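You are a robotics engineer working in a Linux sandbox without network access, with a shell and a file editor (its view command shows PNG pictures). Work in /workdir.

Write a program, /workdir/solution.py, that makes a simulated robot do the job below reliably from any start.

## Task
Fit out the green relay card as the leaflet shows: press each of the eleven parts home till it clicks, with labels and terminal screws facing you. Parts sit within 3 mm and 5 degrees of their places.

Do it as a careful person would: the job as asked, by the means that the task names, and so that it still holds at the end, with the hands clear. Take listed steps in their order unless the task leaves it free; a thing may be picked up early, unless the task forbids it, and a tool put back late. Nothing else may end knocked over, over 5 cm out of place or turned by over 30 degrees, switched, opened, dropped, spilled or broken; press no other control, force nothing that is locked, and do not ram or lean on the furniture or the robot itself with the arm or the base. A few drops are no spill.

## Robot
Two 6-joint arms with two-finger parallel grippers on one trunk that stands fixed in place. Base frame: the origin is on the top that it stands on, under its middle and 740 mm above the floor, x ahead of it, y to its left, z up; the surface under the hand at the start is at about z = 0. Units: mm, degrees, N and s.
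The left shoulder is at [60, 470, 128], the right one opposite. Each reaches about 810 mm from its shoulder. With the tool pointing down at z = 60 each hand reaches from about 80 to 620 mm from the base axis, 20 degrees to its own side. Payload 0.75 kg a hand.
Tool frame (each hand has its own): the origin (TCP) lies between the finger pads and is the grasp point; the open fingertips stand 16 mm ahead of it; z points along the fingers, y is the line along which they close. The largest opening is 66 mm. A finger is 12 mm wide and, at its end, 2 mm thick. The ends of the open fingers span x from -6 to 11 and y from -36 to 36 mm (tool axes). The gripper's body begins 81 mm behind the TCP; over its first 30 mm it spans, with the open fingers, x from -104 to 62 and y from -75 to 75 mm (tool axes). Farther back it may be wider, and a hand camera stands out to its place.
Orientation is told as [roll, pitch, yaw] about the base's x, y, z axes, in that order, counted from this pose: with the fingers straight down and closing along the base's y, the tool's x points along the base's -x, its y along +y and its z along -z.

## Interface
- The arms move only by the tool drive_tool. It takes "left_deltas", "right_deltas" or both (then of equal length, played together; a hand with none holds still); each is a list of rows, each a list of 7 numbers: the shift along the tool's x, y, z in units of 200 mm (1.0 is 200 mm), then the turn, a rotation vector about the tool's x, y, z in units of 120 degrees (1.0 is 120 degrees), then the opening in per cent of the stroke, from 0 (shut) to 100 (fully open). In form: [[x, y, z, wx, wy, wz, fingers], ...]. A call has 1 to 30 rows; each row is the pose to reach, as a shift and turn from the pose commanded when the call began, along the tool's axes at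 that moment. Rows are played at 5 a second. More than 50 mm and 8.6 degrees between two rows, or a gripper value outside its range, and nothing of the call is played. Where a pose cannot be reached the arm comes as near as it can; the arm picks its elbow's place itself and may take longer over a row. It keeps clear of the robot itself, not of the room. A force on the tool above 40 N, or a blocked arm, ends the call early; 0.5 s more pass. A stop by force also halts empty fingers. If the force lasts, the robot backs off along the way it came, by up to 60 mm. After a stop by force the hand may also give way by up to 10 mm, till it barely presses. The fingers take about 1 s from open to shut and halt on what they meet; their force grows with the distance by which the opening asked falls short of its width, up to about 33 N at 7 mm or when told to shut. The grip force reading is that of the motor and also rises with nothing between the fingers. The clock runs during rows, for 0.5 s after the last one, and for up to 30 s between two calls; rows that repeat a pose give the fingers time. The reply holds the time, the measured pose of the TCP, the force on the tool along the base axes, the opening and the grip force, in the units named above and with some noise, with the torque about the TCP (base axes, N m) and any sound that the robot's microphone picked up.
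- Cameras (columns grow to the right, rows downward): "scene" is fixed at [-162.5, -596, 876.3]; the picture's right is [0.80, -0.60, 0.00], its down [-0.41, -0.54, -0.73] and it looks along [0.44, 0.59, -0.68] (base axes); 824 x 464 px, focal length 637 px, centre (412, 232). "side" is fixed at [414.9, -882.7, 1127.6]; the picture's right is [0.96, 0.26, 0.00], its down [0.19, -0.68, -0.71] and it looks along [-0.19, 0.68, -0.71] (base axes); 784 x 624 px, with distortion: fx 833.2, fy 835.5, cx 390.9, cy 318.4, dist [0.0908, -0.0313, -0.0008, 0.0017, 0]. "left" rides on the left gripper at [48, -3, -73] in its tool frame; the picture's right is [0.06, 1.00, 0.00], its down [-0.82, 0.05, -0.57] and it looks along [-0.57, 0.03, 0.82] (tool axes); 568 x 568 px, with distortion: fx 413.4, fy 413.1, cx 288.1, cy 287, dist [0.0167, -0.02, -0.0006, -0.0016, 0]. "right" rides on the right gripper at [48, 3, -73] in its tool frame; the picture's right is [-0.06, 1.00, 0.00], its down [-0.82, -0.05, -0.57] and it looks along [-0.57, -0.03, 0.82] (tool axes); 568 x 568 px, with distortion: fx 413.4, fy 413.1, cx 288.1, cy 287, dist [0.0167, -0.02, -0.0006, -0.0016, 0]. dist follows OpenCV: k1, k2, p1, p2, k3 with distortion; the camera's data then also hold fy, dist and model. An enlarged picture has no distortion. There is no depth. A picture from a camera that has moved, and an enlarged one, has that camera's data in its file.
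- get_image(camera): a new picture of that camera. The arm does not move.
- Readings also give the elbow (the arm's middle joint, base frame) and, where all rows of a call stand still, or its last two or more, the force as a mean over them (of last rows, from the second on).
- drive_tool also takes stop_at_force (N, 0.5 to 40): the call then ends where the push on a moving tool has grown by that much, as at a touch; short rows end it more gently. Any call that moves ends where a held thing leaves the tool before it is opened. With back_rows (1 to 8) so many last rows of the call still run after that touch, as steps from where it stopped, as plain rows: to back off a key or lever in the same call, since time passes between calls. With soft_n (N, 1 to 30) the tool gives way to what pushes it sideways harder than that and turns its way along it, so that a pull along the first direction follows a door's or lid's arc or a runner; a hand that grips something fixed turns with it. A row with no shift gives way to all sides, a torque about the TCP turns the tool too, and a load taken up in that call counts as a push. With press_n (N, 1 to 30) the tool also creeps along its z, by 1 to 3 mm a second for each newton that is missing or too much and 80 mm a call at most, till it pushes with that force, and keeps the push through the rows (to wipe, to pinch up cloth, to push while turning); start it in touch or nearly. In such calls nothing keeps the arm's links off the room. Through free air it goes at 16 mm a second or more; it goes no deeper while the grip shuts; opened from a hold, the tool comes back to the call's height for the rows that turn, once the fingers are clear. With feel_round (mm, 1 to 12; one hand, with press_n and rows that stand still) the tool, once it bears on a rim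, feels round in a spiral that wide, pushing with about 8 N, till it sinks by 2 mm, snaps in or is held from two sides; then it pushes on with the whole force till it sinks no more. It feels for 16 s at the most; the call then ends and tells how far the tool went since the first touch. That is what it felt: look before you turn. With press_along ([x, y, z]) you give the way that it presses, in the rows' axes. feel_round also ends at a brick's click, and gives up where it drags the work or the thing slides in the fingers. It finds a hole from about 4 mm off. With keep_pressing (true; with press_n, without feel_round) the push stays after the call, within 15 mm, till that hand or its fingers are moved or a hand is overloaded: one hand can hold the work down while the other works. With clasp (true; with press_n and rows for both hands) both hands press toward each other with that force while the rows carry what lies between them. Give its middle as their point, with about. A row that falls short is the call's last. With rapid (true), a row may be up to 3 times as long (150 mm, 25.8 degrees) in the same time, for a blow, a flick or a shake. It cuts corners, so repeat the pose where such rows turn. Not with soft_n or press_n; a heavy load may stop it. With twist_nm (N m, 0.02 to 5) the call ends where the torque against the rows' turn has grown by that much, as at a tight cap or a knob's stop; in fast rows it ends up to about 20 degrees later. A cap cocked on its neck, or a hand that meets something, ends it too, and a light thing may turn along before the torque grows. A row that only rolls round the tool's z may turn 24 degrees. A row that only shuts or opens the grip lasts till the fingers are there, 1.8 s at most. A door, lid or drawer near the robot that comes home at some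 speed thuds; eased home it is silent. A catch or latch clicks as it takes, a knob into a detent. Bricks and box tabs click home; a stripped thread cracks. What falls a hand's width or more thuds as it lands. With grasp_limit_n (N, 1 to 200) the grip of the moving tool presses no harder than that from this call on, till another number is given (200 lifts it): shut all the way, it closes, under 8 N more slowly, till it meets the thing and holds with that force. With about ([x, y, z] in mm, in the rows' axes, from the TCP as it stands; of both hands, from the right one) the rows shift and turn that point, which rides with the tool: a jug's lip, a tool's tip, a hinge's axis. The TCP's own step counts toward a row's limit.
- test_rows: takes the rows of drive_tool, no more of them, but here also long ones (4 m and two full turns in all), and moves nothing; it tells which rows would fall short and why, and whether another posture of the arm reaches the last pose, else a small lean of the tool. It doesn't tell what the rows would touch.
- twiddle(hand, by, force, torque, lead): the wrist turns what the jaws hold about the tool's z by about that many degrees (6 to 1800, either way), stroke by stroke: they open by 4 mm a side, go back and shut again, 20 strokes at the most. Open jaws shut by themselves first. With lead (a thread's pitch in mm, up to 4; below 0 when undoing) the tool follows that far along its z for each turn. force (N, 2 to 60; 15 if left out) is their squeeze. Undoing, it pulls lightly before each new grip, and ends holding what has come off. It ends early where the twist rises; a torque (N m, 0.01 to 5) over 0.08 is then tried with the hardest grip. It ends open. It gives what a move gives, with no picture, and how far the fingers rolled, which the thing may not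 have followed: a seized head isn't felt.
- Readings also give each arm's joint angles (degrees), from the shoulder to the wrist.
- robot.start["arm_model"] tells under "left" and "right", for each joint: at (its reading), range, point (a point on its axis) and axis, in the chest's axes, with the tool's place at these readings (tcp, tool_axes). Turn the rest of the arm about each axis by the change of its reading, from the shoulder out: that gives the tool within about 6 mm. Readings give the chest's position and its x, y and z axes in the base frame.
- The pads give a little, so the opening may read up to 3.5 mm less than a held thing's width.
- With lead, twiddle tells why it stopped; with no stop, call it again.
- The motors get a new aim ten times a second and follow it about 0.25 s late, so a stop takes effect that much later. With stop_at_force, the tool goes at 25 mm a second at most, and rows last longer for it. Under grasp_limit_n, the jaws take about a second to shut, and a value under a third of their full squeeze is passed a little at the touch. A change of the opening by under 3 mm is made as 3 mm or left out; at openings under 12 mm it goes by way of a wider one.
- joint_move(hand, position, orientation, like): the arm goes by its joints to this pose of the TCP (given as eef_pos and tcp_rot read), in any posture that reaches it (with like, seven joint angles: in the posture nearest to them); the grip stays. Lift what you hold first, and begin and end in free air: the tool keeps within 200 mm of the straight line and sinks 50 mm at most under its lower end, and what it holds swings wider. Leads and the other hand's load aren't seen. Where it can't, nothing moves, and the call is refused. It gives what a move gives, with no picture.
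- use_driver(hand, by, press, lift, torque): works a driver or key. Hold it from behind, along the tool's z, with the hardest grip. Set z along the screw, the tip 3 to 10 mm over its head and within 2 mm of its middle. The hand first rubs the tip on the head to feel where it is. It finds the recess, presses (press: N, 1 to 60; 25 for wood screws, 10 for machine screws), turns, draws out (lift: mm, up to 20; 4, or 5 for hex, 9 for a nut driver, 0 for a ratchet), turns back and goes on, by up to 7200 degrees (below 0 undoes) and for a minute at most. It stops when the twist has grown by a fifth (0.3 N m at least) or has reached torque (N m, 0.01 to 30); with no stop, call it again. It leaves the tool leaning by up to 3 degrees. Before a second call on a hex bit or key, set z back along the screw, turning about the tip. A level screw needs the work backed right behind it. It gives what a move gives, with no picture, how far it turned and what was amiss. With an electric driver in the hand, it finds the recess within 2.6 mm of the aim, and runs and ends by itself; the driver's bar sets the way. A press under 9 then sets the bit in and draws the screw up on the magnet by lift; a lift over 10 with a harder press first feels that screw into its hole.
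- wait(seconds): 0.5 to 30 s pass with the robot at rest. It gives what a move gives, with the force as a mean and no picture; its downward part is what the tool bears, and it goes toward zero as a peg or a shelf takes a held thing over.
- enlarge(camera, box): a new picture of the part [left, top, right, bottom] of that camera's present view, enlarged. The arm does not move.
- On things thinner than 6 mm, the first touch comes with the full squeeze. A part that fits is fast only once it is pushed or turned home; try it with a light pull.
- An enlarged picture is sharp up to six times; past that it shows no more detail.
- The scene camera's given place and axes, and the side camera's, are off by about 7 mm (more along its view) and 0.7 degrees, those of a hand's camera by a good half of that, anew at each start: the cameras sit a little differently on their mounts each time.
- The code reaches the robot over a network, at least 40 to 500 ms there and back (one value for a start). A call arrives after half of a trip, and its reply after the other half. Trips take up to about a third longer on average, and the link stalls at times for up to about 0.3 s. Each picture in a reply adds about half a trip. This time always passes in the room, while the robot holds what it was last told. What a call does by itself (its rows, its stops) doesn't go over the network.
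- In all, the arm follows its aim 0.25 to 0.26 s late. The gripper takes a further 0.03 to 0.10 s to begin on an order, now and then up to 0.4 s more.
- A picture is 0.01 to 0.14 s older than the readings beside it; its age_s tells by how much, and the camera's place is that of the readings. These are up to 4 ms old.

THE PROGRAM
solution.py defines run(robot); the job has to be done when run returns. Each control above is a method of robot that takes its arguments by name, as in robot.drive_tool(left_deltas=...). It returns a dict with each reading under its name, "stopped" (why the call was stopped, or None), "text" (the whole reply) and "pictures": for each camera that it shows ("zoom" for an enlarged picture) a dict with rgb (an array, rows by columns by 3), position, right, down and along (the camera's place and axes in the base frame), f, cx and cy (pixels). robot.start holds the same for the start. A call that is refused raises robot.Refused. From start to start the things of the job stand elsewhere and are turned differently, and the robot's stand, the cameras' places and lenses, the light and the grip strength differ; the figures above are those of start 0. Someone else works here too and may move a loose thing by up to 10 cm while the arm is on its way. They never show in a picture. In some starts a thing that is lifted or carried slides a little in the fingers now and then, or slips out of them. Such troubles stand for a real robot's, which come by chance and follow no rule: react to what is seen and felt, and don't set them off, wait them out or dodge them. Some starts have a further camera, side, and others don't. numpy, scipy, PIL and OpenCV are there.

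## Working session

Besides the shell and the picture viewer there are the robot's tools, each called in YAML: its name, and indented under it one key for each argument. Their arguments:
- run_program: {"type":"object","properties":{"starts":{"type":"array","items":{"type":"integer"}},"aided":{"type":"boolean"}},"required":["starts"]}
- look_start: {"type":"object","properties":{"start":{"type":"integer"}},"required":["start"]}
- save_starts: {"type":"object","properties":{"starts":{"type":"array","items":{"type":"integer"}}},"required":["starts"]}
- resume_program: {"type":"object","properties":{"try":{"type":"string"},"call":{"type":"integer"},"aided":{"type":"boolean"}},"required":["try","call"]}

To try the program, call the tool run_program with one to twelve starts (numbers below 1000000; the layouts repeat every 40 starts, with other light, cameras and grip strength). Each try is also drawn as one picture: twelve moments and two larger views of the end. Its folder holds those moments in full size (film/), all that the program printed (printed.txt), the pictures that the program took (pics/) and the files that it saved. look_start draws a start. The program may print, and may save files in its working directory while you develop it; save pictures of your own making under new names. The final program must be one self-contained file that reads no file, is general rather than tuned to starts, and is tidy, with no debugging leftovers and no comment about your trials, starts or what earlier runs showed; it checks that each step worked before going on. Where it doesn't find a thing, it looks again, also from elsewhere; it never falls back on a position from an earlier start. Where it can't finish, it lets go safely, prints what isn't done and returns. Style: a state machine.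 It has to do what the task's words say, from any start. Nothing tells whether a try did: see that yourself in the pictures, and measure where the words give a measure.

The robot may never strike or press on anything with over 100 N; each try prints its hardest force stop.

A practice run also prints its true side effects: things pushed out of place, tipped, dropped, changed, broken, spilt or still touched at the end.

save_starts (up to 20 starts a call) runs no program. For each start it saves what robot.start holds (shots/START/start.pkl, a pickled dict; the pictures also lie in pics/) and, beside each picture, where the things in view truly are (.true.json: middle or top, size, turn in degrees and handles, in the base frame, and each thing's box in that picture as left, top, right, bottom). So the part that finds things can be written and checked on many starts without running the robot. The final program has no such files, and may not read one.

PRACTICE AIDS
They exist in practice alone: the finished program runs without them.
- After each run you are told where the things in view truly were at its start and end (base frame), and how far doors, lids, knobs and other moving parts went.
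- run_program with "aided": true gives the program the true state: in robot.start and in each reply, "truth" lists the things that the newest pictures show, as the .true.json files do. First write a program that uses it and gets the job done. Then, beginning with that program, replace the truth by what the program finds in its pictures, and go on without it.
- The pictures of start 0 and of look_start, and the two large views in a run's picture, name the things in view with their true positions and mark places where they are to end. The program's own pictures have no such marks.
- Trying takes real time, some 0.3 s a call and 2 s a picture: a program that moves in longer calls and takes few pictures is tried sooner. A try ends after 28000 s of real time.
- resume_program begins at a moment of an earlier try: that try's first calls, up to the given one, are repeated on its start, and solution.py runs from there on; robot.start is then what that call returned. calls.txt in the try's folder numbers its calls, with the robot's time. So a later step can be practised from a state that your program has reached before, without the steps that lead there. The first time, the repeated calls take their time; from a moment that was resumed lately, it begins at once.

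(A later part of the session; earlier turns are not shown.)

```bash
cd /workdir/src; cat s66_detect.py s70_bench.py s72_seek.py
```

```text
from s65_find import *


# ---------------------------------------------------------------- finding parts

LYING = belief((6, 6, 1.5), (1.5 * DEG, 1.5 * DEG, 15 * DEG))
ANYHOW = belief(10, 15 * DEG)


def among(shot, things, middle, radius):
    """A shot as a view in which these things may hide what lies within radius of middle."""
    eye = shot.camera[:3, 3]
    near = [thing for thing in things
            if norm(np.cross(thing.middle - eye, unit(middle - eye))) < thing.shape.radius + radius]
    return View(shot.camera, shot.pictures, shot.blockers + [(thing.shape, thing.frame, -0.3) for thing in near])


def corner_map(logs, weights, sigma):
    """Where a picture has edges in more than one direction."""
    du, dv = (cv2.Sobel(logs, cv2.CV_32F, *order, scale=1 / 8) for order in ((1, 0), (0, 1)))
    products = np.dstack([dot(du, du), dot(du, dv), dot(dv, dv)])
    energy = products[..., 0] + products[..., 2]
    strong = np.maximum(energy - 4 * np.median(energy), 0) / (energy + 1e-9)
    uu, uv, vv = cv2.split(cv2.GaussianBlur(products * (weights * strong / (energy + 0.003))[..., None], (0, 0), sigma))
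    return 4 * (uu + vv - np.hypot(uu - vv, 2 * uv))


class Lookout:
    """Tells where a shot shows something that the known things do not account for."""

    def __init__(self, shot, things):
        self.shot, picture = shot, shot.pictures[0]
        steps = np.arange(0.5, picture.size[0] - 1, 2)
        grid = np.stack(np.meshgrid(steps, steps), -1)
        self.logs = np.log(picture.sample(grid, 1.4) + DARK_FLOOR)
        self.rays = unit(np.dstack([(grid - picture.centre) / picture.f, np.ones(grid.shape[:2])])) @ shot.camera[:3, :3].T
        self.points = shot.camera[:3, 3] + self.rays * (shot.camera[2, 3] - 10) / np.maximum(-self.rays[..., 2:], 0.01)
        self.clearness = (np.clip((560 - norm(self.points - shot.camera[:3, 3])) / 400, 0, 1) * -self.rays[..., 2]) ** 0.3
        self.weights = ((self.points[..., :2] > TABLE[0]) & (self.points[..., :2] < TABLE[1])).all(-1).astype(np.float32)
        self.expected = np.full(grid.shape[:2], UNKNOWN)
        for shape, frame, margin in shot.blockers:
            self.blank(Thing(shape, frame), margin + 1)
        for thing in things:
            if thing.shape in (CARD, HOLDER, TRAY):
                self.expected = np.minimum(self.expected, self.render(thing, 0))
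            else:
                self.blank(thing, 3 + 0.04 * thing.shape.radius)

    def render(self, thing, margin):
        rays = self.rays[1::3, 1::3]
        hit = thing.shape.cast(apply(inv(thing.frame), self.shot.camera[:3, 3]),
                               rays.reshape(-1, 3) @ thing.frame[:3, :3], margin, False)[1]
        return cv2.resize(thing.shape.colours[hit].reshape(rays.shape[:2]).astype(np.uint8),
                          self.weights.shape, interpolation=cv2.INTER_NEAREST)

    def blank(self, thing, margin):
        self.weights *= self.render(thing, margin) == UNKNOWN

    def hints(self, kind):
        """Places where a part of this kind may lie: their promise, this shot and the point."""
        if kind.colour:
            alike = likeness(LOG_PALETTE, COLOUR[kind.colour]) > 0.2
            alike[UNKNOWN] = False
        else:
            alike = np.arange(UNKNOWN + 1) < UNKNOWN
        weights = self.weights * (1 - 0.9 * cv2.dilate(alike[self.expected].astype(np.float32), np.ones((7, 7))))
        sigma = 0.3 * kind.shape.radius
        if kind.colour:
            suits = likeness(self.logs, COLOUR[kind.colour], 0.5) ** 2
            promise = cv2.GaussianBlur(suits * weights, (0, 0), sigma) * np.sqrt(np.maximum(
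                corner_map(self.logs, self.weights * cv2.dilate(suits, np.ones((5, 5))), sigma), 0))
        else:
            promise = corner_map(self.logs, weights, sigma)
        size = 2 * int(sigma) + 1
        peaks = (promise == cv2.dilate(promise, np.ones((size, size)))) & (promise > 0.02)
        whole = cv2.GaussianBlur(self.weights, (0, 0), 1.5 * sigma, borderType=cv2.BORDER_CONSTANT)
        return [(value, self.shot, point) for value, point in zip((promise * self.clearness * whole ** 2)[peaks], self.points[peaks])]


def standing(down):
    """Axes that point this direction of a thing straight down."""
    return Rotation.align_vectors([-EZ], [down])[0].as_matrix()


def spread_directions(count):
    heights = (2 * np.arange(count) + 1) / count - 1
    angles = np.arange(count) * np.pi * (3 - np.sqrt(5))
    return np.c_[np.sqrt(1 - heights[:, None] ** 2) * np.c_[np.cos(angles), np.sin(angles)], heights]


def guesses(view, kind, point, radius, downs, floor):
    """The poses, along the line of sight to point, in which a kind's outline suits a view best."""
    shape, eye = kind.shape, view.camera[:3, 3]
    heights = floor + ((shape.corners - shape.middle) @ np.transpose(downs)).max(0)
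    middles = eye + np.outer(eye[2] - heights, point - eye) / (eye[2] - point[2])
    grain = max(shape.radius / 28, 0.9 * norm(point - eye) / view.pictures[0].f)
    window = Window(view, view.pictures[0], middles[heights.argmax()], 1.15 * shape.radius + radius + 3, grain)
    found = []
    for down, middle in zip(downs, middles):
        upright = pose(standing(down)) @ shift(-shape.middle)
        turned = sorted((window.match(shape, pose(rot(EZ * yaw), middle) @ upright, radius)
                         for yaw in np.arange(0, 360, 12) * DEG), key=lambda entry: -entry[0])
        found += [(score - 0.015 * min(rank, 5), frame) for rank, (score, frame) in enumerate(turned)]
    return [frame for _, frame in distinct(kind, found, 7)]


def distinct(kind, ways, count):
    """The best few of these rated poses that differ in how the part is turned."""
    best = []
    for rating, frame in sorted(ways, key=lambda way: -way[0]):
        if len(best) < count and all(kind.gap(frame, other)[1] > 28 * DEG for _, other in best):
            best.append((rating, frame))
    return best


def rated(views, kind, start, prior, showing=4.5):
    """A rating (0 to 1) and the pose for a part fitted to views that should show so many radii of its edges."""
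    shape, spacing = kind.shape, kind.shape.radius / 16
    frame = fit_shape(views, shape, start, [4, 3, 2, 1.5], spacing, prior).frame
    fits = [fit_shape([view], shape, frame, [2.5, 1.5, 0.8], spacing, belief(2, 1.5 * DEG)) for view in views]
    marks = np.array([fit.quality for fit in fits])
    if shape.opaque.any():
        colours = np.array([view.colour_match(shape, fit.frame, kind.colour) for view, fit in zip(views, fits)])
        marks += 0.35 * np.minimum(colours - marks, 1 if kind.colour else 0.1)
    seen = np.array([fit.support / max(fit.quality, 0.01) for fit in fits])
    unusual = 0.08 * (frame[2, 2] < -0.9)
    rating = marks @ seen / max(seen.sum(), showing * shape.radius * len(views)) - unusual
    return rating, fit_shape(views, shape, fits[0].frame, [1.5, 0.8], spacing, prior, start).frame if len(views) == 1 else frame


def readings(views, kind, point, radius, downs, floor=0.0):
    """The ways in which a part may lie near point, with their ratings, the best one first."""
    ways = [rated(views, kind, frame, ANYHOW if floor else LYING)
            for frame in guesses(views[0], kind, point, radius, downs, floor)]
    best = max(ways, key=lambda way: way[0])[1]
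    centre = shift(apply(best, kind.shape.middle))
    if kind.keyed:
        ways.append(rated(views, kind, centre @ turn(EZ * np.pi) @ inv(centre) @ best, ANYHOW if floor else LYING))
    loose = [rated(views, kind, frame, ANYHOW) for _, frame in distinct(kind, ways, 3)]
    return distinct(kind, ways + [(rating - 0.04, frame) for rating, frame in loose], 4)


def best_views(shots, things, middle, radius, count):
    """The views that show a place best."""
    probes = middle + radius * 0.7 * spread_directions(12) * (1, 1, 0.3)
    views = [among(shot, things, middle, radius + 10) for shot in shots]
    worth = np.array([view.colours(probes)[1].mean() ** 2 / norm(view.camera[:3, 3] - middle) for view in views])
    return [views[index] for index in np.argsort(-worth)[:count] if worth[index] > 0.5 * worth.max()]


def floor_at(things, point):
    """The height of what lies under a point."""
    above = np.r_[point[:2], 60]
    return max([0] + [60 - thing.shape.cast(apply(inv(thing.frame), above), -thing.frame[None, 2, :3])[0][0]
                      for thing in things if thing.shape in (CARD, HOLDER, TRAY)])


def fits_in(kind, frame, blocks):
    """Whether a part could lie there: low down on something, and not inside anything."""
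    shape = kind.shape
    points = np.vstack([shape.corners, shape.middle + 0.5 * (shape.corners - shape.middle)])
    core = balls([shape.middle], min(*(shape.high - shape.middle), 7.5))
    return (-9 < clearance(frame, balls(points, 0), blocks)[0] < 9 and clearance(frame, core, blocks)[0] > -6
            and apply(frame, points)[:, 2].min() < 33)


def candidates(lookouts, things, kind, wanted, possible):
    """Where parts of a kind seem to lie, among the possible poses: ratings and poses, the best one first."""
    found, tried = [], []
    radius = kind.shape.radius
    for _, shot, point in sorted((hint for lookout in lookouts for hint in lookout.hints(kind)), key=lambda hint: -hint[0]):
        eye = shot.camera[:3, 3]
        if any(norm(np.cross(place - eye, unit(point - eye))) < reach for place, reach in tried):
            continue
        view, floor = among(shot, things, point, 2 * radius), 0.7 * floor_at(things, point)
        ways = readings([view], kind, point, 0.75 * radius, kind.rests(), floor)
        middle = apply(ways[0][1], kind.shape.middle)
        views = best_views([lookout.shot for lookout in lookouts], things, middle, radius, 3) or [view]
        if ways[0][0] < 0.6 and len(found) < wanted + 2 and views[0].camera is not view.camera:
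            ways = distinct(kind, ways + readings(views[:1], kind, middle, 0.75 * radius, kind.rests(), floor), 3)
        if ways[0][0] > 0.4:
            ways = [rated(views, kind, frame, prior) for _, frame in ways[:3] for prior in (LYING, ANYHOW)]
        found.append(max(((rating * possible(frame), frame) for rating, frame in ways), key=lambda way: way[0]))
        tried.append((middle, 1.1 * radius) if found[-1][0] > 0.62 else (point, 0.5 * radius))
        if sum(rating > 0.76 - 0.02 * len(found) for rating, _ in found) >= wanted or len(found) > 14:
            break
    return sorted(found, key=lambda way: -way[0])
from s66_detect import *


# ---------------------------------------------------------------- the work place

CELLS = np.array([(x, y, 5.0) for x in range(0, 561, 28) for y in range(-370, 561, 28)])


def as_shape(blocks):
    """Boxes round these blocks, for telling what they hide."""
    return Shape([box(0, 0, *(2 * (b.half[:2] + b.rounding)), -b.half[2], b.half[2], 'black').moved(b.frame)
                  if not b.rounding else cylinder(0, 0, b.rounding, -b.half[2], b.half[2], 'black').moved(b.frame)
                  for b in blocks])


class Bench:
    """What is known of the work place, and how the hands get about in it."""

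    def __init__(self, robot):
        self.arms = self.left, self.right = [Arm(robot, side) for side in ('left', 'right')]
        self.left.other, self.right.other = self.right, self.left
        self.calibration = Calibration(self.arms)
        self.things, self.refuted = [], []
        self.parts = [Part(kind.shape, None, kind, seat) for kind in KINDS for seat in kind.seats]
        self.stand = [rod((0, 0, 0), (0, 0, 38), 52), rod((0, 0, 38), (0, 0, 110), 42),
                      rod((0, 0, 90), (-140, 0, 600), 28)]
        for arm in self.arms:
            self.stand += [rod(arm.foot, arm.foot + 22 * EZ, 110), rod(arm.foot, arm.foot + 160 * EZ, 70)]
        self.out = set(self.arms)

    @property
    def card(self):
        return self.calibration.card

    def arm_blocks(self, arm):
        tool, joints, _ = arm.linkage.chain(arm.joints)
        return [rod(joints[1], joints[2], 60), rod(joints[2], joints[3], 50),
                Block(tool @ shift(-25, 0, -110), np.array([90, 75, 127]))]

    def known(self, without=None):
        """The things whose places are known."""
        things = self.things + self.parts + ([] if self.card is None else [Thing(CARD, self.card)])
        return [thing for thing in things if thing is not without and thing.frame is not None]

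    def fixed_blocks(self, without=None):
        return self.stand + [block for thing in self.known(without) for block in blocks_of(thing.shape, thing.frame)]

    def blocks(self, arm, without=None):
        """Everything that an arm has to keep clear of."""
        return arm.barred + self.arm_blocks(arm.other) + self.fixed_blocks(without)

    def go(self, arm, goal, load=None):
        """Takes a hand, with the thing that it holds, to a pose in free air; the other one makes way."""
        self.park(arm.other)
        self.out.add(arm)
        self.follow(arm, goal, load)

    def follow(self, arm, goal, load=None):
        points = hand_balls(max(arm.gap, arm.opening))
        if load:
            points = np.vstack([points, balls(apply(load.frame, grid_points(load.shape.low, load.shape.high, 14)), 0)])
        arm.local_offsets = np.zeros(6)
        stopped = arm.drive(route(arm, goal, points, self.blocks(arm)))
        if stopped:
            raise Trouble('the hand was stopped on its way: ' + stopped)
        arm.jump(goal)

    def park(self, arm):
        if arm in self.out:
            self.follow(arm, home_pose(arm))
            self.out.remove(arm)

    def look(self, arm, points=None, border=10):
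        shot = arm.look(points, border)
        shoulder, elbow = arm.linkage.chain(arm.joints)[1][1:3]
        robot = self.stand + self.arm_blocks(arm.other) + [rod(shoulder, elbow, 45)]
        shot.blockers.append((as_shape(robot), np.eye(4), 0))
        return shot

    def register(self, shot, load=None):
        """Corrects where the hand is by as much of the card as a shot shows.  Gives whether any did."""
        hiding = [(part.shape, part.frame, 2) for part in self.parts if part.frame is not None]
        hiding += [(load.shape, shot.tool @ load.frame, 3)] if load else []
        view = View(shot.camera, shot.pictures, shot.blockers + hiding)
        fit = fit_shape([view], CARD, self.card, [6, 4, 2, 1, 0.7], 1.5, belief(3, 0.7 * DEG))
        DEV('register', q=fit.quality, support=fit.support, tool=difference(self.card @ inv(fit.frame) @ shot.tool, shot.tool))
        if fit.quality < 0.6 or fit.support < 60:
            return False
        shot.arm.anchor(shot, self.card @ inv(fit.frame))
        return True

    def free_outlooks(self, arm, *arguments):
        tools = outlooks(arm, *arguments)
        return tools[clearance(tools, hand_balls(FULL_GAP)[::3], self.blocks(arm)) > 25]

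    def effort(self, arm, tools):
        """About how many seconds the arm needs to get to these poses."""
        return (np.abs(arm.linkage.solve(tools) - arm.joints) * (2.5, 2.5, 2, 2, 2, 1.8)).max(-1)

    def calibrate(self, arm, count):
        """Looks at the card in postures that differ as much as may be.  Gives the shots."""
        shots, postures, seen = [], [], 0
        for attempt in range(count + 6):
            ahead = (260, (60, -90, 210)[attempt % 3], 0)
            tools = self.free_outlooks(arm, ahead if self.card is None else self.card[:3, 3],
                                       330 if arm is self.right or not seen else 260, (0, 15, 30, 42), 12)
            joints = arm.linkage.solve(tools)
            novelty = np.min([norm(joints - posture) for posture in postures] + [np.full(len(tools), 1.5)], 0)
            steepness = -(tools @ arm.mount)[:, 2, 2]
            best = np.argmax(novelty + 2 * steepness - 0.15 * self.effort(arm, tools))
            postures.append(joints[best])
            self.go(arm, tools[best])
            shots.append(self.look(arm))
            if not self.calibration.has_mount(arm):
                self.calibration.find_mount(arm, shots[-1])
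            fit = find_card(arm.placed(shots[-1]), self.card)
            if fit:
                arm.balance = colour_balance(shots[-1], fit.frame)
                for shot in shots:
                    shot.pictures[0].set_balance(arm.balance)
                self.calibration.add(shots[-1], fit)
                seen += 1
            if seen == count:
                return shots
        raise Trouble('the card was not found')

    def sight(self, arm, cameras, cells):
        """How well (0 to 1) each camera pose shows each cell of the table."""
        steps = (np.arange(24) - 11.5) / 18
        rays = unit(np.dstack([*np.meshgrid(steps, steps, indexing='ij'), np.ones((24, 24))])).reshape(-1, 3)
        free = np.isinf(finger_shape(FULL_GAP).cast(arm.mount[:3, 3], rays @ arm.mount[:3, :3].T, 4)[0]).reshape(24, 24)
        free[[0, -1]] = free[:, [0, -1]] = False
        toward = cells - cameras[:, None, :3, 3]
        seen = toward @ cameras[:, :3, :3]
        at = np.clip(seen[..., :2] / np.maximum(seen[..., 2:], 1) * 18 + 12, 0, 23).astype(int)
        return (free[at[..., 0], at[..., 1]] * np.clip((480 - norm(seen)) / 90, 0, 1)
                * np.clip((-unit(toward)[..., 2] - 0.6) / 0.2, 0, 1))

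    def scan(self, arm, cells, need):
        """Yields shots of the table till the cells are seen as well as they need to be."""
        self.park(arm.other)
        targets = np.unique(np.round(cells[need > 0.3] / 90) * 90, axis=0)
        tools = self.free_outlooks(arm, targets, 320, (0, 22))
        sights = self.sight(arm, tools @ arm.mount, cells)
        need = need.copy()
        while len(tools) and (sights @ need).max() > 6:
            best = np.argmax(sights @ need / (8 + self.effort(arm, tools)))
            self.go(arm, tools[best])
            shot = self.look(arm)
            need *= 1 - sights[best] * np.where(shot.unhidden(cells), 1, 0.7)
            yield shot
from s70_bench import *


# ---------------------------------------------------------------- looking for the parts

def survey(bench):
    """Calibrates both arms, looks the table over and notes what stands on it."""
    bench.things = [Thing(LEAFLET, shift(420, y, 0) @ LEAFLET_SLOPE) for y in (-560, -140, 280)]
    bench.things.append(Thing(WALL, shift(610, 0, 0)))
    for arm in bench.arms:
        arm.jump(home_pose(arm))
    bench.out, shots = set(), []
    for arm, count in ((bench.left, 4), (bench.right, 3)):
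        shots += bench.calibrate(arm, count)
        need = own_cells(bench, arm)
        for shot in shots:
            need *= 1 - bench.sight(shot.arm, shot.arm.placed(shot).camera[None], CELLS)[0] * shot.unhidden(CELLS)
        shots += bench.scan(arm, CELLS, need)
    boxes = find_box(shots, HOLDER, 'black'), find_box(shots, TRAY, 'red')
    bench.things = find_leaflets(shots, bench.card) + [thing for thing in boxes if thing]
    spot_parts(bench, shots, 0.45)


def own_cells(bench, arm):
    """1 for the cells of the table on an arm's side, else 0."""
    bare = np.min([block.distance(CELLS) for block in bench.stand], 0) > 0
    return 1.0 * (bare & ((CELLS[:, 1] > 0) == (arm is bench.left)))


def spot_parts(bench, shots, least):
    """Seeks the missing parts in these shots, the most striking kinds first."""
    lookouts = [Lookout(shot, bench.known()) for shot in shots]
    for kind in sorted(KINDS, key=lambda k: (not k.shape.opaque.any(), k.shape.radius < 25, not k.colour, not k.keyed)):
        missing = [part for part in bench.parts if part.kind is kind and part.frame is None]
        if not missing:
            continue
        possible = partial(could_lie, bench, kind)
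        for rating, frame in candidates(lookouts, bench.known(), kind, len(missing), possible):
            if missing and rating > least and possible(frame):
                part = missing.pop()
                part.frame = frame
                DEV('spotted', kind.name, rating, frame)
                for lookout in lookouts:
                    lookout.blank(part, 3)


def could_lie(bench, kind, frame):
    """Whether a missing part could have this pose."""
    middle = apply(frame, kind.shape.middle)
    placed = [part for part in bench.parts if part.frame is not None]
    if (any(norm(middle - part.middle) < 25 for part in placed if part.kind is kind)
            or any(norm(middle - place) < 10 for other, place in bench.refuted if other is kind)):
        return False
    boxes = [Block(part.frame @ shift(part.shape.middle), part.shape.high - part.shape.middle) for part in placed]
    return fits_in(kind, frame, bench.fixed_blocks() + boxes)


def search(bench, part, last_seen, doubt):
    """Looks for a part round where it was last, then all over the table; the further, the more doubt there is."""
    shots = []
    for arm in bench.arms:
        arm.opening = FULL_GAP
    for reach, least in ((130, 0.55 + 0.1 * doubt), (np.inf, 0.42)):
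        near = norm((CELLS - last_seen)[:, :2]) < reach
        for arm in sorted(bench.arms, key=lambda arm: norm(arm.linkage.shoulder - last_seen)):
            for shot in bench.scan(arm, CELLS, near * own_cells(bench, arm)):
                shots.append(shot)
                spot_parts(bench, [shot], 0.66 + 0.04 * doubt)
                if part.frame is not None:
                    return
        for other in bench.parts:
            if reach == np.inf and not other.home:
                other.frame = None  # the missing part may have been taken for this one
        spot_parts(bench, shots, least)
        if part.frame is not None:
            return
    bench.refuted = []
    raise Trouble('it is nowhere to be seen')


def close_view(bench, part, earlier):
    """A view of a part from close by, and from another side than the earlier ones."""
    middle, radius = part.middle, part.shape.radius
    others = bench.known(part)
    probes = apply(part.frame, part.shape.middle + (part.shape.high - part.shape.middle) * spread_directions(14))
    choices = []
    for arm in bench.arms:
        tools = bench.free_outlooks(arm, middle, 190, (22, 40))
        eyes = (tools @ arm.mount)[:, :3, 3]
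        worth = {tuple(eye): among(View(shift(eye), []), others, middle, radius).unhidden(probes).mean()
                 + sum(min(norm(eye - view.camera[:3, 3]), 170) / 200 for view in earlier) + norm((eye - middle)[:2]) / 400
                 for eye in np.unique(eyes.round(), axis=0)}
        bias = 0.15 * (arm in bench.out) - norm(arm.linkage.shoulder - middle) / 600
        choices += [(worth[tuple(eye)] + bias - 0.06 * effort, arm, tool)
                    for eye, tool, effort in zip(eyes.round(), tools, bench.effort(arm, tools))]
    if not choices:
        raise Trouble('it lies out of reach')
    _, arm, tool = max(choices, key=lambda choice: choice[0])
    arm.opening = FULL_GAP
    bench.go(arm, tool)
    shot = bench.look(arm, middle + (radius + 35) * spread_directions(20))
    bench.register(shot)
    for thing in others:
        if isinstance(thing, Part) and not thing.home or thing.shape is HOLDER:
            refresh(bench, shot, thing)
    return among(shot, others, middle, radius + 30)


def refresh(bench, shot, thing):
    """Sets a thing's place by a shot, if it shows there."""
    view = among(shot, bench.known(thing), thing.middle, thing.shape.radius)
    fit = fit_shape([view], thing.shape, thing.frame, [4, 2.5, 1.5, 1], 1.5, belief((3, 3, 1), 0.7 * DEG))
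    if fit.quality > 0.6 and fit.support > 60:
        thing.frame = fit.frame


def grounded(shape, frame):
    """A pose put right on the table, if it is nearly there."""
    lowest = apply(frame, shape.corners)[:, 2].min()
    return shift(0, 0, -lowest * (lowest < 3.5)) @ frame


def inspect(bench, part):
    """Looks at a part till it is clear how it lies.  Gives whether it is there at all."""
    kind, views = part.kind, []
    ways = [(0, part.frame)]
    for _ in range(3):
        views.insert(0, close_view(bench, part, views))
        lowest = apply(part.frame, kind.shape.corners)[:, 2].min()
        arguments = views, kind, part.middle, 14
        ways = [rated(views, kind, frame, LYING) for _, frame in ways]
        ways = distinct(kind, ways + readings(*arguments, kind.rests(), lowest * (lowest > 5)), 4)
        if 0.42 < ways[0][0] < 0.7 and kind.shape.radius < 25:
            ways = distinct(kind, ways + readings(*arguments, spread_directions(70), max(lowest, 1)), 4)
        DEV('inspect', kind.name, [float(w[0]) for w in ways], ways[0][1], moved=kind.gap(ways[0][1], part.frame))
        SNAP(f'inspect {ways[0][0]:.2f}', views[0], kind.shape, ways[0][1])
        if ways[0][0] < 0.45 or not fits_in(kind, ways[0][1], bench.fixed_blocks(part)):
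            return False
        part.frame = grounded(kind.shape, ways[0][1])
        if ways[0][0] > 0.62 and all(rating < ways[0][0] - 0.1 / len(views) for rating, _ in ways[1:]):
            return True
    return ways[0][0] > 0.52
```

```bash
cd /workdir/src; cat s75_plan.py s80_handle.py s90_main.py
```

```text
from s72_seek import *


# ---------------------------------------------------------------- choosing a grasp

MOST_TILT = 56 * DEG
FINGER_PLAY = (7, 4.5, 2.5)


@dataclass
class Move:
    """How an arm is to take a part, and where to."""
    cost: float
    arm: Arm
    hold: Hold
    grasp: np.ndarray   # the tool's pose in the part's frame
    opening: float
    target: np.ndarray
    seats: bool


def bearings(kind):
    """For each way in which the fingers may lie on a part: the hold, and the tool's pose in the part's frame."""
    holds, grasps = [], []
    for hold, sign, angle in itertools.product(kind.holds, (1, -1), np.arange(0, 360, 5) * DEG):
        across = sign * np.eye(3)[hold.axis]
        ahead = rot(across * angle) @ np.eye(3)[hold.axis - 1]
        holds.append(hold)
        grasps.append(pose(np.c_[np.cross(across, ahead), across, ahead], hold.middle) @ shift(-TIP))
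    return holds, np.array(grasps)


def way_out(tool):
    """The direction nearest to straight up in which the open fingers slide off a part."""
    return unit(EZ - tool[2, 1] * tool[:3, 1])


def strain(arm, tools, tilt_weight):
    """The cost of holding a hand in these poses; infinite where the arm cannot."""
    tilt = np.arccos(np.clip(-tools[..., 2, 2], -1, 1))
    costs = np.full(tilt.shape, np.inf)
    upright = tools[tilt < MOST_TILT]
    room = np.minimum(*(slack(arm, arm.linkage.solve(shift(0, 0, rise) @ upright)) for rise in (0, 35)))
    costs[tilt < MOST_TILT] = np.where(room > 0, np.exp(-np.abs(room) / (8 * DEG)), np.inf)
    return costs + tilt_weight * tilt ** 2 + 8 * tools[..., 2, 1] ** 2


def crowding(room, least, scale):
    return np.where(room > least, 3 * np.exp(-np.abs(room - least) / scale), np.inf)


def body_crowding(tools, costs, blocks):
    """The costs with that of the room for the gripper's body added."""
    costs, open_to = costs.copy(), np.isfinite(costs)
    costs[open_to] += crowding(clearance(tools[open_to], BODY_BALLS, blocks), 0, 4)
    return costs


def place_tips(kind, hold, grasp, stations, seats):
    """Shifts a grasp over the held faces to where it grips well and has room.

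    The stations are the part's poses, each with the blocks round it.  Gives the cost, the grasp and the opening.
    """
    plane = np.delete(np.eye(3), hold.axis, 0)
    half = plane @ hold.half
    offsets = np.stack(np.meshgrid(*np.linspace(-np.maximum(0.8 * half, 4), np.maximum(0.8 * half, 4), 11).T), -1).reshape(-1, 2)
    edge = offsets[:, None] + np.outer(np.linspace(-5, 5, 15), plane @ grasp[:3, 0])
    touch = np.clip((half - np.abs(edge)).min(-1) / min(3.5, half.min()), 0, 1)
    contact = (edge * touch[..., None]).sum(1) / np.maximum(touch.sum(1), 1e-6)[:, None]
    costs = np.where(touch.mean(1) > 0.08, hold.cost - 0.8 * np.log(touch.mean(1) + 1e-6), np.inf)
    costs += 0.4 * dot(contact / half, contact / half)
    if seats:
        costs += 0.04 * norm((hold.middle + contact @ plane - kind.crown) * (1, 1, 0) @ plane.T) ** 2
    grasps = np.array([shift(offset @ plane) @ grasp for offset in offsets])
    for frame, _ in stations:
        costs[clearance(frame @ grasps, finger_balls(hold.width)[::2], []) < -0.5] = np.inf
    grasps, costs = grasps[np.isfinite(costs)], costs[np.isfinite(costs)]
    if not len(costs):
        return np.inf, grasp, FULL_GAP
    openings = np.minimum(hold.width + 2 * np.array(FINGER_PLAY), FULL_GAP)
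    for frame, blocks in stations[::-1]:
        blocks = [block for block in blocks + blocks_of(kind.shape, frame) if block.distance(frame[None, :3, 3])[0] < 90]
        rooms = np.array([clearance(frame @ grasps, finger_balls(opening), blocks, -9, 6) for opening in openings])
        costs = costs + crowding(rooms, 0.3, 1.5).min(0)
    best = costs.argmin()
    return costs[best], grasps[best], openings[rooms[:, best].argmax()]


def spots(kind, frame, blocks, count, seed):
    """Poses in which a part, now in frame, could be laid down on free table, and what speaks against each."""
    shape, random = kind.shape, np.random.default_rng(seed)
    places = random.uniform((70, -280, 8), (450, 380, 8), (count, 3))
    room = np.min([block.distance(places) for block in blocks], 0) - shape.radius
    places, room = places[room > 12], room[room > 12]
    rests = np.array(kind.rests())
    present = np.max([rests @ twin[:3, :3] @ -frame[2, :3] for twin in kind.twins], 0)
    chances = 1 + len(rests) * (present == present.max())
    chosen = random.choice(len(rests), len(places), p=chances / chances.sum())
    uprights = [shift(0, 0, max((shape.corners - shape.middle) @ down)) @ pose(standing(down)) @ shift(-shape.middle)
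                for down in rests]
    frames = np.array([pose(rot(EZ * random.uniform(0, 2 * np.pi)), place * (1, 1, 0)) @ uprights[rest]
                       for place, rest in zip(places, chosen)])
    return frames, 1.5 * np.exp(-room / 20) + 1.5 * (present < present.max())[chosen]


def resting_place(bench, arm, kind, load):
    """The handiest pose in which to lay down what a hand holds."""
    blocks = bench.fixed_blocks() + arm.barred
    frames, costs = spots(kind, arm.tool @ load.frame, blocks, 3000, 0)
    tools = frames @ inv(load.frame)
    costs = body_crowding(tools, costs + strain(arm, tools, 0.6), blocks)
    costs += norm(tools[:, :3, 3] - arm.tool[:3, 3]) / 200 + np.maximum(-clearance(tools, finger_balls(arm.gap), []), 0)
    return frames[costs.argmin()]


class Planner:
    """Finds the next move for a part: into its seat, or to a spot from where that can be done."""

    def __init__(self, bench, part, seat, failures):
        self.bench, self.part, self.kind = bench, part, part.kind
        self.holds, self.grasps = bearings(part.kind)
        nearest = min(bench.arms, key=lambda arm: norm(arm.foot - part.middle))
        self.blocks = bench.fixed_blocks(part)
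        if norm(nearest.foot - part.middle) < 300:
            self.blocks += nearest.barred_at(pose(FINGERS_DOWN, part.middle))
        self.seats = [seat @ twin for twin in part.kind.twins]
        self.seed = len(failures)
        self.hold_costs = np.array([hold.cost for hold in self.holds])
        self.take = self.costs_at(part.frame, 0.6)
        for arm, tool in failures:
            alike = [apart(tool, part.frame @ grasp) < np.array([25, 25 * DEG]) for grasp in self.grasps]
            self.take[bench.arms.index(arm)] += 2.0 * np.all(alike, 1)
        self.fit = np.array([self.costs_at(frame, 3.0) for frame in self.seats])

    def costs_at(self, frame, tilt_weight):
        """For each arm and bearing: the cost of holding the part in this pose."""
        tools = frame @ self.grasps
        return np.array([body_crowding(tools, strain(arm, tools, tilt_weight), self.blocks) for arm in self.bench.arms])

    def best_move(self, source, targets, costs, seats, tries):
        """The best move by costs for each target, arm and bearing, once the fingers' room is counted in."""
        best = None
        costs = costs + self.hold_costs
        queue = costs.min((0, 1))
        for _ in range(tries):
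            index = queue.argmin()
            if queue[index] >= (best.cost if best else np.inf):
                break
            target, side = np.unravel_index(costs[..., index].argmin(), costs.shape[:2])
            arm, hold = self.bench.arms[side], self.holds[index]
            stations = [(source, self.blocks), (targets[target], self.blocks)]
            extra, grasp, opening = place_tips(self.kind, hold, self.grasps[index], stations, seats)
            cost = costs[target, side, index] + extra - hold.cost
            allowed = clearance(source @ grasp, hand_balls(opening), arm.barred_at(source @ grasp), -99)[0] > -1
            if allowed and cost < (best.cost if best else np.inf):
                best = Move(cost, arm, hold, grasp, opening, targets[target], seats)
            queue += min(extra - hold.cost, 2) / 2 * (np.abs(self.grasps[:, :3, 1:3] - self.grasps[index, :3, 1:3]).max((1, 2)) < 0.2)
            queue[index] = np.inf
        return best

    def into_seat(self, source, take, tries):
        return self.best_move(source, self.seats, take + self.fit, True, tries)

    def rough_costs(self, frames, costs):
        """For each pose of the part: the least cost of holding it there too, by the joints alone."""
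        least = np.full(len(frames), np.inf)
        for arm, row in zip(self.bench.arms, costs + self.hold_costs):
            usable = np.flatnonzero(np.isfinite(row))
            for first in range(0, len(usable), 20):
                some = usable[first:first + 20]
                tools = frames[:, None] @ self.grasps[some]
                low = (tools[..., 2, :3] @ BODY_CORNERS.T).min(-1) + tools[..., 2, 3] < 6
                least = np.minimum(least, np.where(low, np.inf, strain(arm, tools, 0.6) + row[some]).min(1))
        return least

    def by_way_of_table(self):
        """The first of two moves, with the cost of both."""
        take = self.take.copy()
        for index in np.flatnonzero(np.isfinite(take).any(0)):
            if index % 2:
                take[:, index] = np.inf
            else:
                take[:, index] += place_tips(self.kind, self.holds[index], self.grasps[index],
                                             [(self.part.frame, self.blocks)], False)[0] - self.hold_costs[index]
        frames, against = spots(self.kind, self.part.frame, self.blocks, 5000, self.seed)
        rough = against + self.rough_costs(frames, take) + np.minimum(self.rough_costs(frames, self.fit.min(0)), 30)
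        take = np.where(np.isfinite(take), self.take, np.inf)
        moves = []
        for index in np.argsort(rough)[:min(np.isfinite(rough).sum(), 150)]:
            there = self.costs_at(frames[index], 0.6)
            onward = min((there + self.fit + self.hold_costs).min(), 30)
            moves.append((against[index] + (take + there + self.hold_costs).min() + onward, onward, index, there))
        best = None
        for _, onward, index, there in sorted(moves, key=lambda entry: entry[0])[:4]:
            move = self.best_move(self.part.frame, [frames[index]], (take + there)[None], False, 6)
            if move:
                second = self.into_seat(frames[index], there, 3)
                move.cost += against[index] + (second.cost if second else 30)
                best = move if best is None or move.cost < best.cost else best
        return best

    def next_move(self):
        direct = self.into_seat(self.part.frame, self.take, 30)
        if direct and direct.cost < 5:
            return direct
        return min(filter(None, (direct, self.by_way_of_table())), key=lambda move: move.cost, default=None)
from s75_plan import *


# ---------------------------------------------------------------- handling a part

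MOST_PUSH = 28.0


def heights(frame, points):
    return apply(frame, points[:, :3])[:, 2]


def surroundings(shape, frame, border):
    return apply(frame, shape.middle) + (shape.radius + border) * spread_directions(20)


def pick(bench, part, move):
    """Takes a part off the table.  Gives it as a thing in the tool's frame."""
    arm, kind = move.arm, part.kind
    fingers = finger_balls(move.opening)
    goal = part.frame @ move.grasp
    up = way_out(goal)
    depth = (heights(part.frame, kind.shape.corners).max() - heights(goal, fingers).min()) / up[2]
    arm.opening, arm.heard = move.opening, ''
    bench.go(arm, shift(up * (depth + 22)) @ goal)
    shot = bench.look(arm, surroundings(kind.shape, part.frame, 14))
    view = among(shot, bench.known(part), part.middle, kind.shape.radius + 10)
    rating, frame = rated([view], kind, part.frame, belief((4, 4, 2), (DEG, DEG, 3 * DEG)))
    DEV('pregrasp', rating, difference(frame, part.frame))
    SNAP(f'pregrasp {rating:.2f}', view, kind.shape, frame)
    if rating < 0.42 or kind.gap(frame, part.frame)[1] > 12 * DEG or abs(frame[2, 3] - part.frame[2, 3]) > 7:
        raise Trouble('it no longer lies as it did')

    goal = frame @ move.grasp
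    if not arm.may_go(goal):
        raise Trouble('the hand may not go where it would take it')
    play = (move.opening - move.hold.width) / 2
    arm.line_up(shift(up * (depth + 2)) @ goal, min(play / 2.5, kind.shape.radius / 12))
    above_table = heights(part.frame @ move.grasp, fingers).min()
    further = above_table + 1.2 if above_table < 1.5 else 0
    arm.move(shift(-up * further) @ goal)
    DEV('down', arm.miss(), further=further, force=arm.force)
    if -arm.miss()[2] > 3 + further:
        raise Trouble('the fingers did not get down beside it')
    held = inv(arm.tool) @ frame
    arm.grip(0)
    DEV('shut', arm.gap, arm.squeeze, arm.miss(), width=move.hold.width)
    arm.move(shift(up * (depth + 8)) @ arm.tool, stride=9)
    DEV('lifted', arm.gap, arm.squeeze)
    if not holding(arm, move.hold):
        raise Trouble('the fingers did not get hold of it')
    return Thing(kind.shape, centred(held, move.hold))


def holding(arm, hold):
    return max(hold.width - 5, 1) < arm.gap < hold.width + 3


def centred(held, hold):
    """A part's pose in the tool's frame once the fingers have squared it up."""
    normal = held[:3, hold.axis] * np.sign(held[1, hold.axis])
    middle = apply(held, hold.middle)
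    return pose(rot(np.cross(normal, EY)), middle * (1, 0, 1)) @ shift(-middle) @ held


def held_pose(shot, kind, hold, before):
    """A rating and the pose, in the tool's frame, for the part that a shot shows between the fingers."""
    view = View(shot.camera, shot.pictures, [(finger_shape(hold.width + 1.6), shot.tool, 0.1)])
    sight = np.r_[unit(apply(shot.tool @ before, kind.shape.middle) - shot.camera[:3, 3]), 0, 0, 0]

    def reading(angle, slide, freedom):
        start = shot.tool @ pose(rot(EY * angle * DEG), TIP + slide) @ shift(-TIP) @ before
        at_tips = carry(start[:3, 3], apply(shot.tool, TIP), np.eye(3))
        prior = belief((1.5, 0.4, 1.5), np.array([1, freedom, 1]) * DEG, shot.tool[:3, :3]) + 2 * np.outer(sight, sight)
        rating, frame = rated([view], kind, start, at_tips.T @ prior @ at_tips, 2.8)
        slip = np.array(kind.gap(inv(shot.tool) @ frame, before))
        return rating - min(slip @ (0.012, 0.004 / DEG), 0.16), rating, inv(shot.tool) @ frame

    ways = [reading(0, 0, 1.5)] + [reading(angle, 0, 8) for angle in (0, -6, 6)]
    if max(way[0] for way in ways) < 0.72:
        ways += [reading(angle, 4 * slide, 8) for angle in (0, -15, 15, -30, 30) for slide in (0, EX, -EX, EZ, -EZ)]
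    DEV('   ways', len(ways), first=ways[0][1])
    return max(ways, key=lambda way: way[0])[1:]


def check_load(bench, move, kind, load):
    """Looks how the part sits in the fingers, and where the card is."""
    arm = move.arm
    if not holding(arm, move.hold):
        raise Trouble('it has slipped out of the fingers')
    shot = bench.look(arm, surroundings(load.shape, arm.tool @ load.frame, 45 if move.seats else 10))
    if move.seats and not bench.register(shot, load):
        raise Trouble('the card does not show as it should')
    rating, frame = held_pose(shot, kind, move.hold, load.frame)
    DEV('in hand', rating, slip=difference(frame, load.frame), gap=arm.gap)
    SNAP(f'held {rating:.2f}', View(shot.camera, shot.pictures), kind.shape, shot.tool @ frame)
    if rating < 0.38:
        raise Trouble('it has turned in the fingers')
    load.frame = frame


def let_go(arm, opening):
    """Opens the fingers and draws them off the part."""
    arm.drive([arm.tool], 1)
    arm.grip(opening)
    arm.move(shift(way_out(arm.tool) * 35) @ arm.tool, stride=7)


def set_down(bench, part, move, load):
    """Lays the held part on the table."""
    arm = move.arm
    goal = move.target @ inv(load.frame)
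    goal[2, 3] += max(-clearance(goal, finger_balls(move.opening), [])[0], 0)
    arm.move(shift(0, 0, 6) @ goal, shift(0, 0, -1) @ goal, stride=3)
    DEV('set down', arm.miss(), force=arm.force)
    part.frame = arm.tool @ load.frame
    part.frame[2, 3] -= heights(part.frame, part.shape.corners).min()
    let_go(arm, move.hold.width + 14)


def seat_error(kind, frame, seat):
    """How a pose differs from the seated one, along the card's axes."""
    return min((difference(inv(seat) @ frame @ twin, np.eye(4)) for twin in kind.twins), key=lambda step: norm(step[3:]))


def is_in(kind, error):
    """Whether a part with this error is past the mouth of its socket."""
    return error[2] < kind.travel - kind.mouth and norm(error[:2]) < 3 and norm(error[3:]) < 15 * DEG


def has_clicked(arm):
    return arm.heard.rfind('snap') > arm.heard.rfind('pop')


def align(bench, move, kind, load, aside):
    """Brings the held part upright and just over its socket."""
    arm = move.arm
    for _ in range(3):
        check_load(bench, move, kind, load)
        goal = shift(aside) @ move.target @ inv(load.frame)
        if (slack(arm, arm.linkage.solve(goal)) < -4 * DEG
                or clearance(goal, hand_balls(move.hold.width), bench.fixed_blocks())[0] < -2):
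            break
        if apart(goal, arm.tool)[1] < 5 * DEG:
            hover = bench.card[:3, :3] @ kind.lead + (kind.travel + 3) * EZ
            return arm.line_up(shift(hover) @ goal, 0.9, load.frame[:3, 3])
        arm.move(shift(bench.card[:3, :3] @ kind.stage + (kind.travel + 10) * EZ) @ goal, rest=1)
    raise Trouble('it has slid too far in the fingers')


def enter(move, kind, load):
    """Lowers the part into its socket.  If it catches on the bevel, pushes it gently to all sides in turn."""
    arm, foot = move.arm, load.frame[:3, 3]
    over = shift(move.target[:3, :3] @ kind.lead * -0.85 - EZ) @ arm.goal
    arm.move(over, shift(0, 0, -3.2 - kind.mouth) @ over, stride=2)
    DEV('enter', seat_error(kind, arm.tool @ load.frame, move.target), force=arm.force)
    angles = np.arange(13.0)
    sideways = min(3.0, kind.force / 6) * np.minimum(np.minimum(angles + 1, angles[::-1]) / 2, 1)
    for _ in range(2):
        arm.push(np.c_[sideways * np.cos(angles), sideways * np.sin(angles), np.full(len(angles), -3.0)], foot)
        error = seat_error(kind, arm.tool @ load.frame, move.target)
        DEV('rocked', error, force=arm.force, gap=arm.gap)
        if has_clicked(arm) or is_in(kind, error):
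            return True
        if error[2] > kind.travel - kind.mouth / 3:
            break
    return False


def bear_down(arm, point, force):
    """Presses straight down at a point on the tool, harder whenever it sinks no more, till it clicks or slides aside."""
    level, last, most = force - 4, 0, min(force + 8, MOST_PUSH)
    for _ in range(16):
        if has_clicked(arm) or norm(arm.force) > 35 or norm(arm.miss(point)[:2]) > 3.5:
            return
        height = apply(arm.tool, point)[2]
        rising = [(0, 0, -value) for value in np.linspace(last, level, 2 + int(level - last) // 5)[1:]]
        wiggle = [(0.8 * np.cos(angle), 0.8 * np.sin(angle), -level) for angle in np.arange(4) * np.pi / 2]
        stopped = arm.push(rising + (wiggle + rising[-1:]) * int(level < 17), point)
        DEV('   press', float(level), np.r_[-arm.miss(point)[:2], apply(arm.tool, point)[2] - height], force=arm.force, gap=arm.gap, stopped=stopped)
        stuck = apply(arm.tool, point)[2] > height - 0.6
        if stopped or stuck and level == most:
            return
        last, level = level, min(level + stuck * force / 5, most)


def back_out(move, kind, load):
    """Draws the held part straight up out of its socket."""
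    arm = move.arm
    arm.move(shift(0, 0, kind.travel + 10 - seat_error(kind, arm.tool @ load.frame, move.target)[2]) @ arm.tool, stride=4)


def press_by_fingertips(bench, part):
    """Presses a part that stands in its socket home with the shut fingers.  Gives the arm that did."""
    crown = apply(part.frame, part.kind.crown)
    tools = np.array([pose(bench.card[:3, :3] @ tool_axes(yaw * DEG), crown) @ shift(-TIP) for yaw in range(0, 360, 30)])
    costs = [body_crowding(tools, strain(arm, tools, 0), bench.fixed_blocks(part)) + np.abs(tools[:, :3, 0] @ bench.card[:3, 1])
             + norm(crown - arm.linkage.shoulder) / 200 for arm in bench.arms]
    side, index = np.unravel_index(np.argmin(costs), np.shape(costs))
    arm, goal = bench.arms[side], tools[index]
    arm.opening, arm.heard = 0, ''
    bench.go(arm, shift(0, 0, 20) @ goal)
    bench.register(bench.look(arm))
    arm.line_up(shift(0, 0, 4) @ goal, 1.2)
    arm.move(shift(0, 0, -2) @ goal, stride=2)
    bear_down(arm, TIP, part.kind.force + 3)
    arm.drive([arm.tool], 1)
    arm.move(shift(0, 0, 25) @ arm.tool)
    arm.grip(FULL_GAP)
    return arm


def measure_seat(bench, arm, part, seat):
    """Looks how a part sits on its socket.  Gives its error, or None if it does not show there."""
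    shot = bench.look(arm, surroundings(part.shape, seat, 35))
    bench.register(shot)
    view = among(shot, bench.known(part), part.middle, part.shape.radius + 10)
    rating, frame = max((rated([view], part.kind, start, belief((0.7, 0.7, 4), 2 * DEG))
                         for start in (seat, part.frame, shift(0, 0, 3) @ seat)), key=lambda way: way[0])
    DEV('seat', rating, seat_error(part.kind, frame, seat))
    SNAP(f'seat {rating:.2f}', view, part.shape, frame)
    if rating < 0.5:
        return None
    part.frame = frame
    return seat_error(part.kind, frame, seat)
from s80_handle import *


# ---------------------------------------------------------------- the job

MOST_PICKS, MOST_MISSES, MOST_MISHAPS = 12, 5, 10


class State(Enum):
    SURVEY = auto()
    CHOOSE = auto()
    SEARCH = auto()
    INSPECT = auto()
    PICK = auto()
    SET_DOWN = auto()
    CARRY = auto()
    ENTER = auto()
    PRESS = auto()
    BACK_OUT = auto()
    RELEASE = auto()
    VERIFY = auto()
    PRESS_AGAIN = auto()
    RECOVER = auto()
    FINISH = auto()
    DONE = auto()


class Job:
    """The state machine.  Each state is the method of its name, which gives the next state."""

    def __init__(self, robot):
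        self.bench, self.setbacks = Bench(robot), (Trouble, robot.Refused)
        self.state, self.waiting = State.SURVEY, list(self.bench.parts)
        self.part = self.seat = self.last_seen = self.arm = self.move = self.load = None
        self.picks = self.searches = self.misses = self.presses = self.mishaps = 0
        self.failures = []

    def step(self):
        DEV('==', self.state.name, self.part and self.part.kind.name)
        try:
            self.state = getattr(self, self.state.name.lower())()
        except self.setbacks as setback:
            print(f'{self.part.kind.name if self.part else "work place"}: {setback}')
            DEV('TROUBLE', setback)
            self.mishaps += 1
            self.state = State.RECOVER

    def survey(self):
        survey(self.bench)
        return State.CHOOSE

    def choose(self):
        if not self.waiting:
            return State.FINISH
        self.part = self.waiting.pop(0)
        self.seat, self.last_seen = self.bench.card @ shift(self.part.seat), self.bench.card[:3, 3]
        self.failures, self.picks, self.searches, self.mishaps = [], 0, 0, 0
        return State.SEARCH

    def search(self):
        if self.part.frame is None:
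            self.searches += 1
            search(self.bench, self.part, self.last_seen, self.searches - 1)
        return State.INSPECT

    def inspect(self):
        place = self.part.middle
        if not self.searches:
            self.last_seen = place
        if not inspect(self.bench, self.part):
            self.bench.refuted.append((self.part.kind, place))
            self.part.frame = None
            raise Trouble('it is not where it was thought to be')
        self.searches = 0
        if is_in(self.part.kind, seat_error(self.part.kind, self.part.frame, self.seat)) and self.presses < 3:
            return State.PRESS_AGAIN
        return State.PICK if self.picks < MOST_PICKS else State.CHOOSE

    def pick(self):
        self.picks, self.presses = self.picks + 1, 0
        self.move = Planner(self.bench, self.part, self.seat, self.failures).next_move()
        if self.move is None:
            raise Trouble('the fingers have no room to take it')
        DEV('move', self.move.arm.side, self.move.cost, self.move.seats, self.move.grasp, self.move.opening, self.move.target)
        self.arm = self.move.arm
        self.failures.append((self.arm, self.part.frame @ self.move.grasp))
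        self.load = pick(self.bench, self.part, self.move)
        self.part.frame = None
        return State.CARRY if self.move.seats else State.SET_DOWN

    def bring_over_target(self, height, beside=0):
        self.bench.go(self.arm, shift(height * EZ + beside) @ self.move.target @ inv(self.load.frame), self.load)

    def set_down(self):
        self.bring_over_target(18)
        check_load(self.bench, self.move, self.part.kind, self.load)
        set_down(self.bench, self.part, self.move, self.load)
        self.load = None
        return State.INSPECT

    def carry(self):
        self.bring_over_target(self.part.kind.travel + 10, self.seat[:3, :3] @ self.part.kind.stage)
        self.misses = 0
        return State.ENTER

    def enter(self):
        aside = 1.3 * (self.misses > 1) * rot(EZ * 2.4 * self.misses)[0]
        align(self.bench, self.move, self.part.kind, self.load, aside)
        return State.PRESS if enter(self.move, self.part.kind, self.load) else State.BACK_OUT

    def press(self):
        kind = self.part.kind
        bear_down(self.arm, apply(self.load.frame, kind.crown), kind.force)
        error = seat_error(kind, self.arm.tool @ self.load.frame, self.seat)
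        DEV('pressed', has_clicked(self.arm), error)
        stands = kind.force > 10 and is_in(kind, error) and error[2] < 3.5
        return State.RELEASE if has_clicked(self.arm) or stands else State.BACK_OUT

    def back_out(self):
        self.misses += 1
        back_out(self.move, self.part.kind, self.load)
        if has_clicked(self.arm):
            return State.RELEASE
        if self.misses == MOST_MISSES:
            raise Trouble('it does not go into its socket')
        if any(self.part.kind.stage):
            above = shift(0, 0, 8) @ self.arm.tool
            self.arm.move(above, shift(self.seat[:3, :3] @ self.part.kind.stage) @ above)
        return State.ENTER

    def release(self):
        self.part.frame = self.seat if has_clicked(self.arm) else self.arm.tool @ self.load.frame
        self.load = None
        let_go(self.arm, self.move.hold.width + 6)
        return State.VERIFY

    def verify(self):
        error = measure_seat(self.bench, self.arm, self.part, self.seat)
        if has_clicked(self.arm) and (error is None or norm(error[:3]) < 5):
            self.part.frame, self.part.home = self.seat, True
            return State.CHOOSE
        return State.INSPECT

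    def press_again(self):
        self.presses += 1
        self.arm = press_by_fingertips(self.bench, self.part)
        return State.VERIFY

    def recover(self):
        """Lays down what is still held, and frees the hand."""
        if self.mishaps > MOST_MISHAPS + 3:
            return State.FINISH
        if self.load and has_clicked(self.arm):
            return State.RELEASE
        if self.load and self.arm.opening == 0 and self.arm.gap > 1:
            self.move.target = resting_place(self.bench, self.arm, self.part.kind, self.load)
            self.bring_over_target(25)
            set_down(self.bench, self.part, self.move, self.load)
        elif self.load:
            self.last_seen = self.arm.tool[:3, 3]
        self.load = None
        if self.part is None:
            return State.SURVEY if self.mishaps < 3 else State.FINISH
        return State.SEARCH if self.mishaps < MOST_MISHAPS else State.CHOOSE

    def finish(self):
        for arm in self.bench.arms:
            try:
                self.bench.park(arm)
            except self.setbacks as setback:
                print(f'The {arm.side} hand is not back at its place: {setback}')
        missing = [part.kind.name for part in self.bench.parts if not part.home]
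        print('Not fitted: ' + ', '.join(missing) if missing else 'All eleven parts are home.')
        return State.DONE


def run(robot):
    job = Job(robot)
    while job.state is not State.DONE:
        job.step()
```

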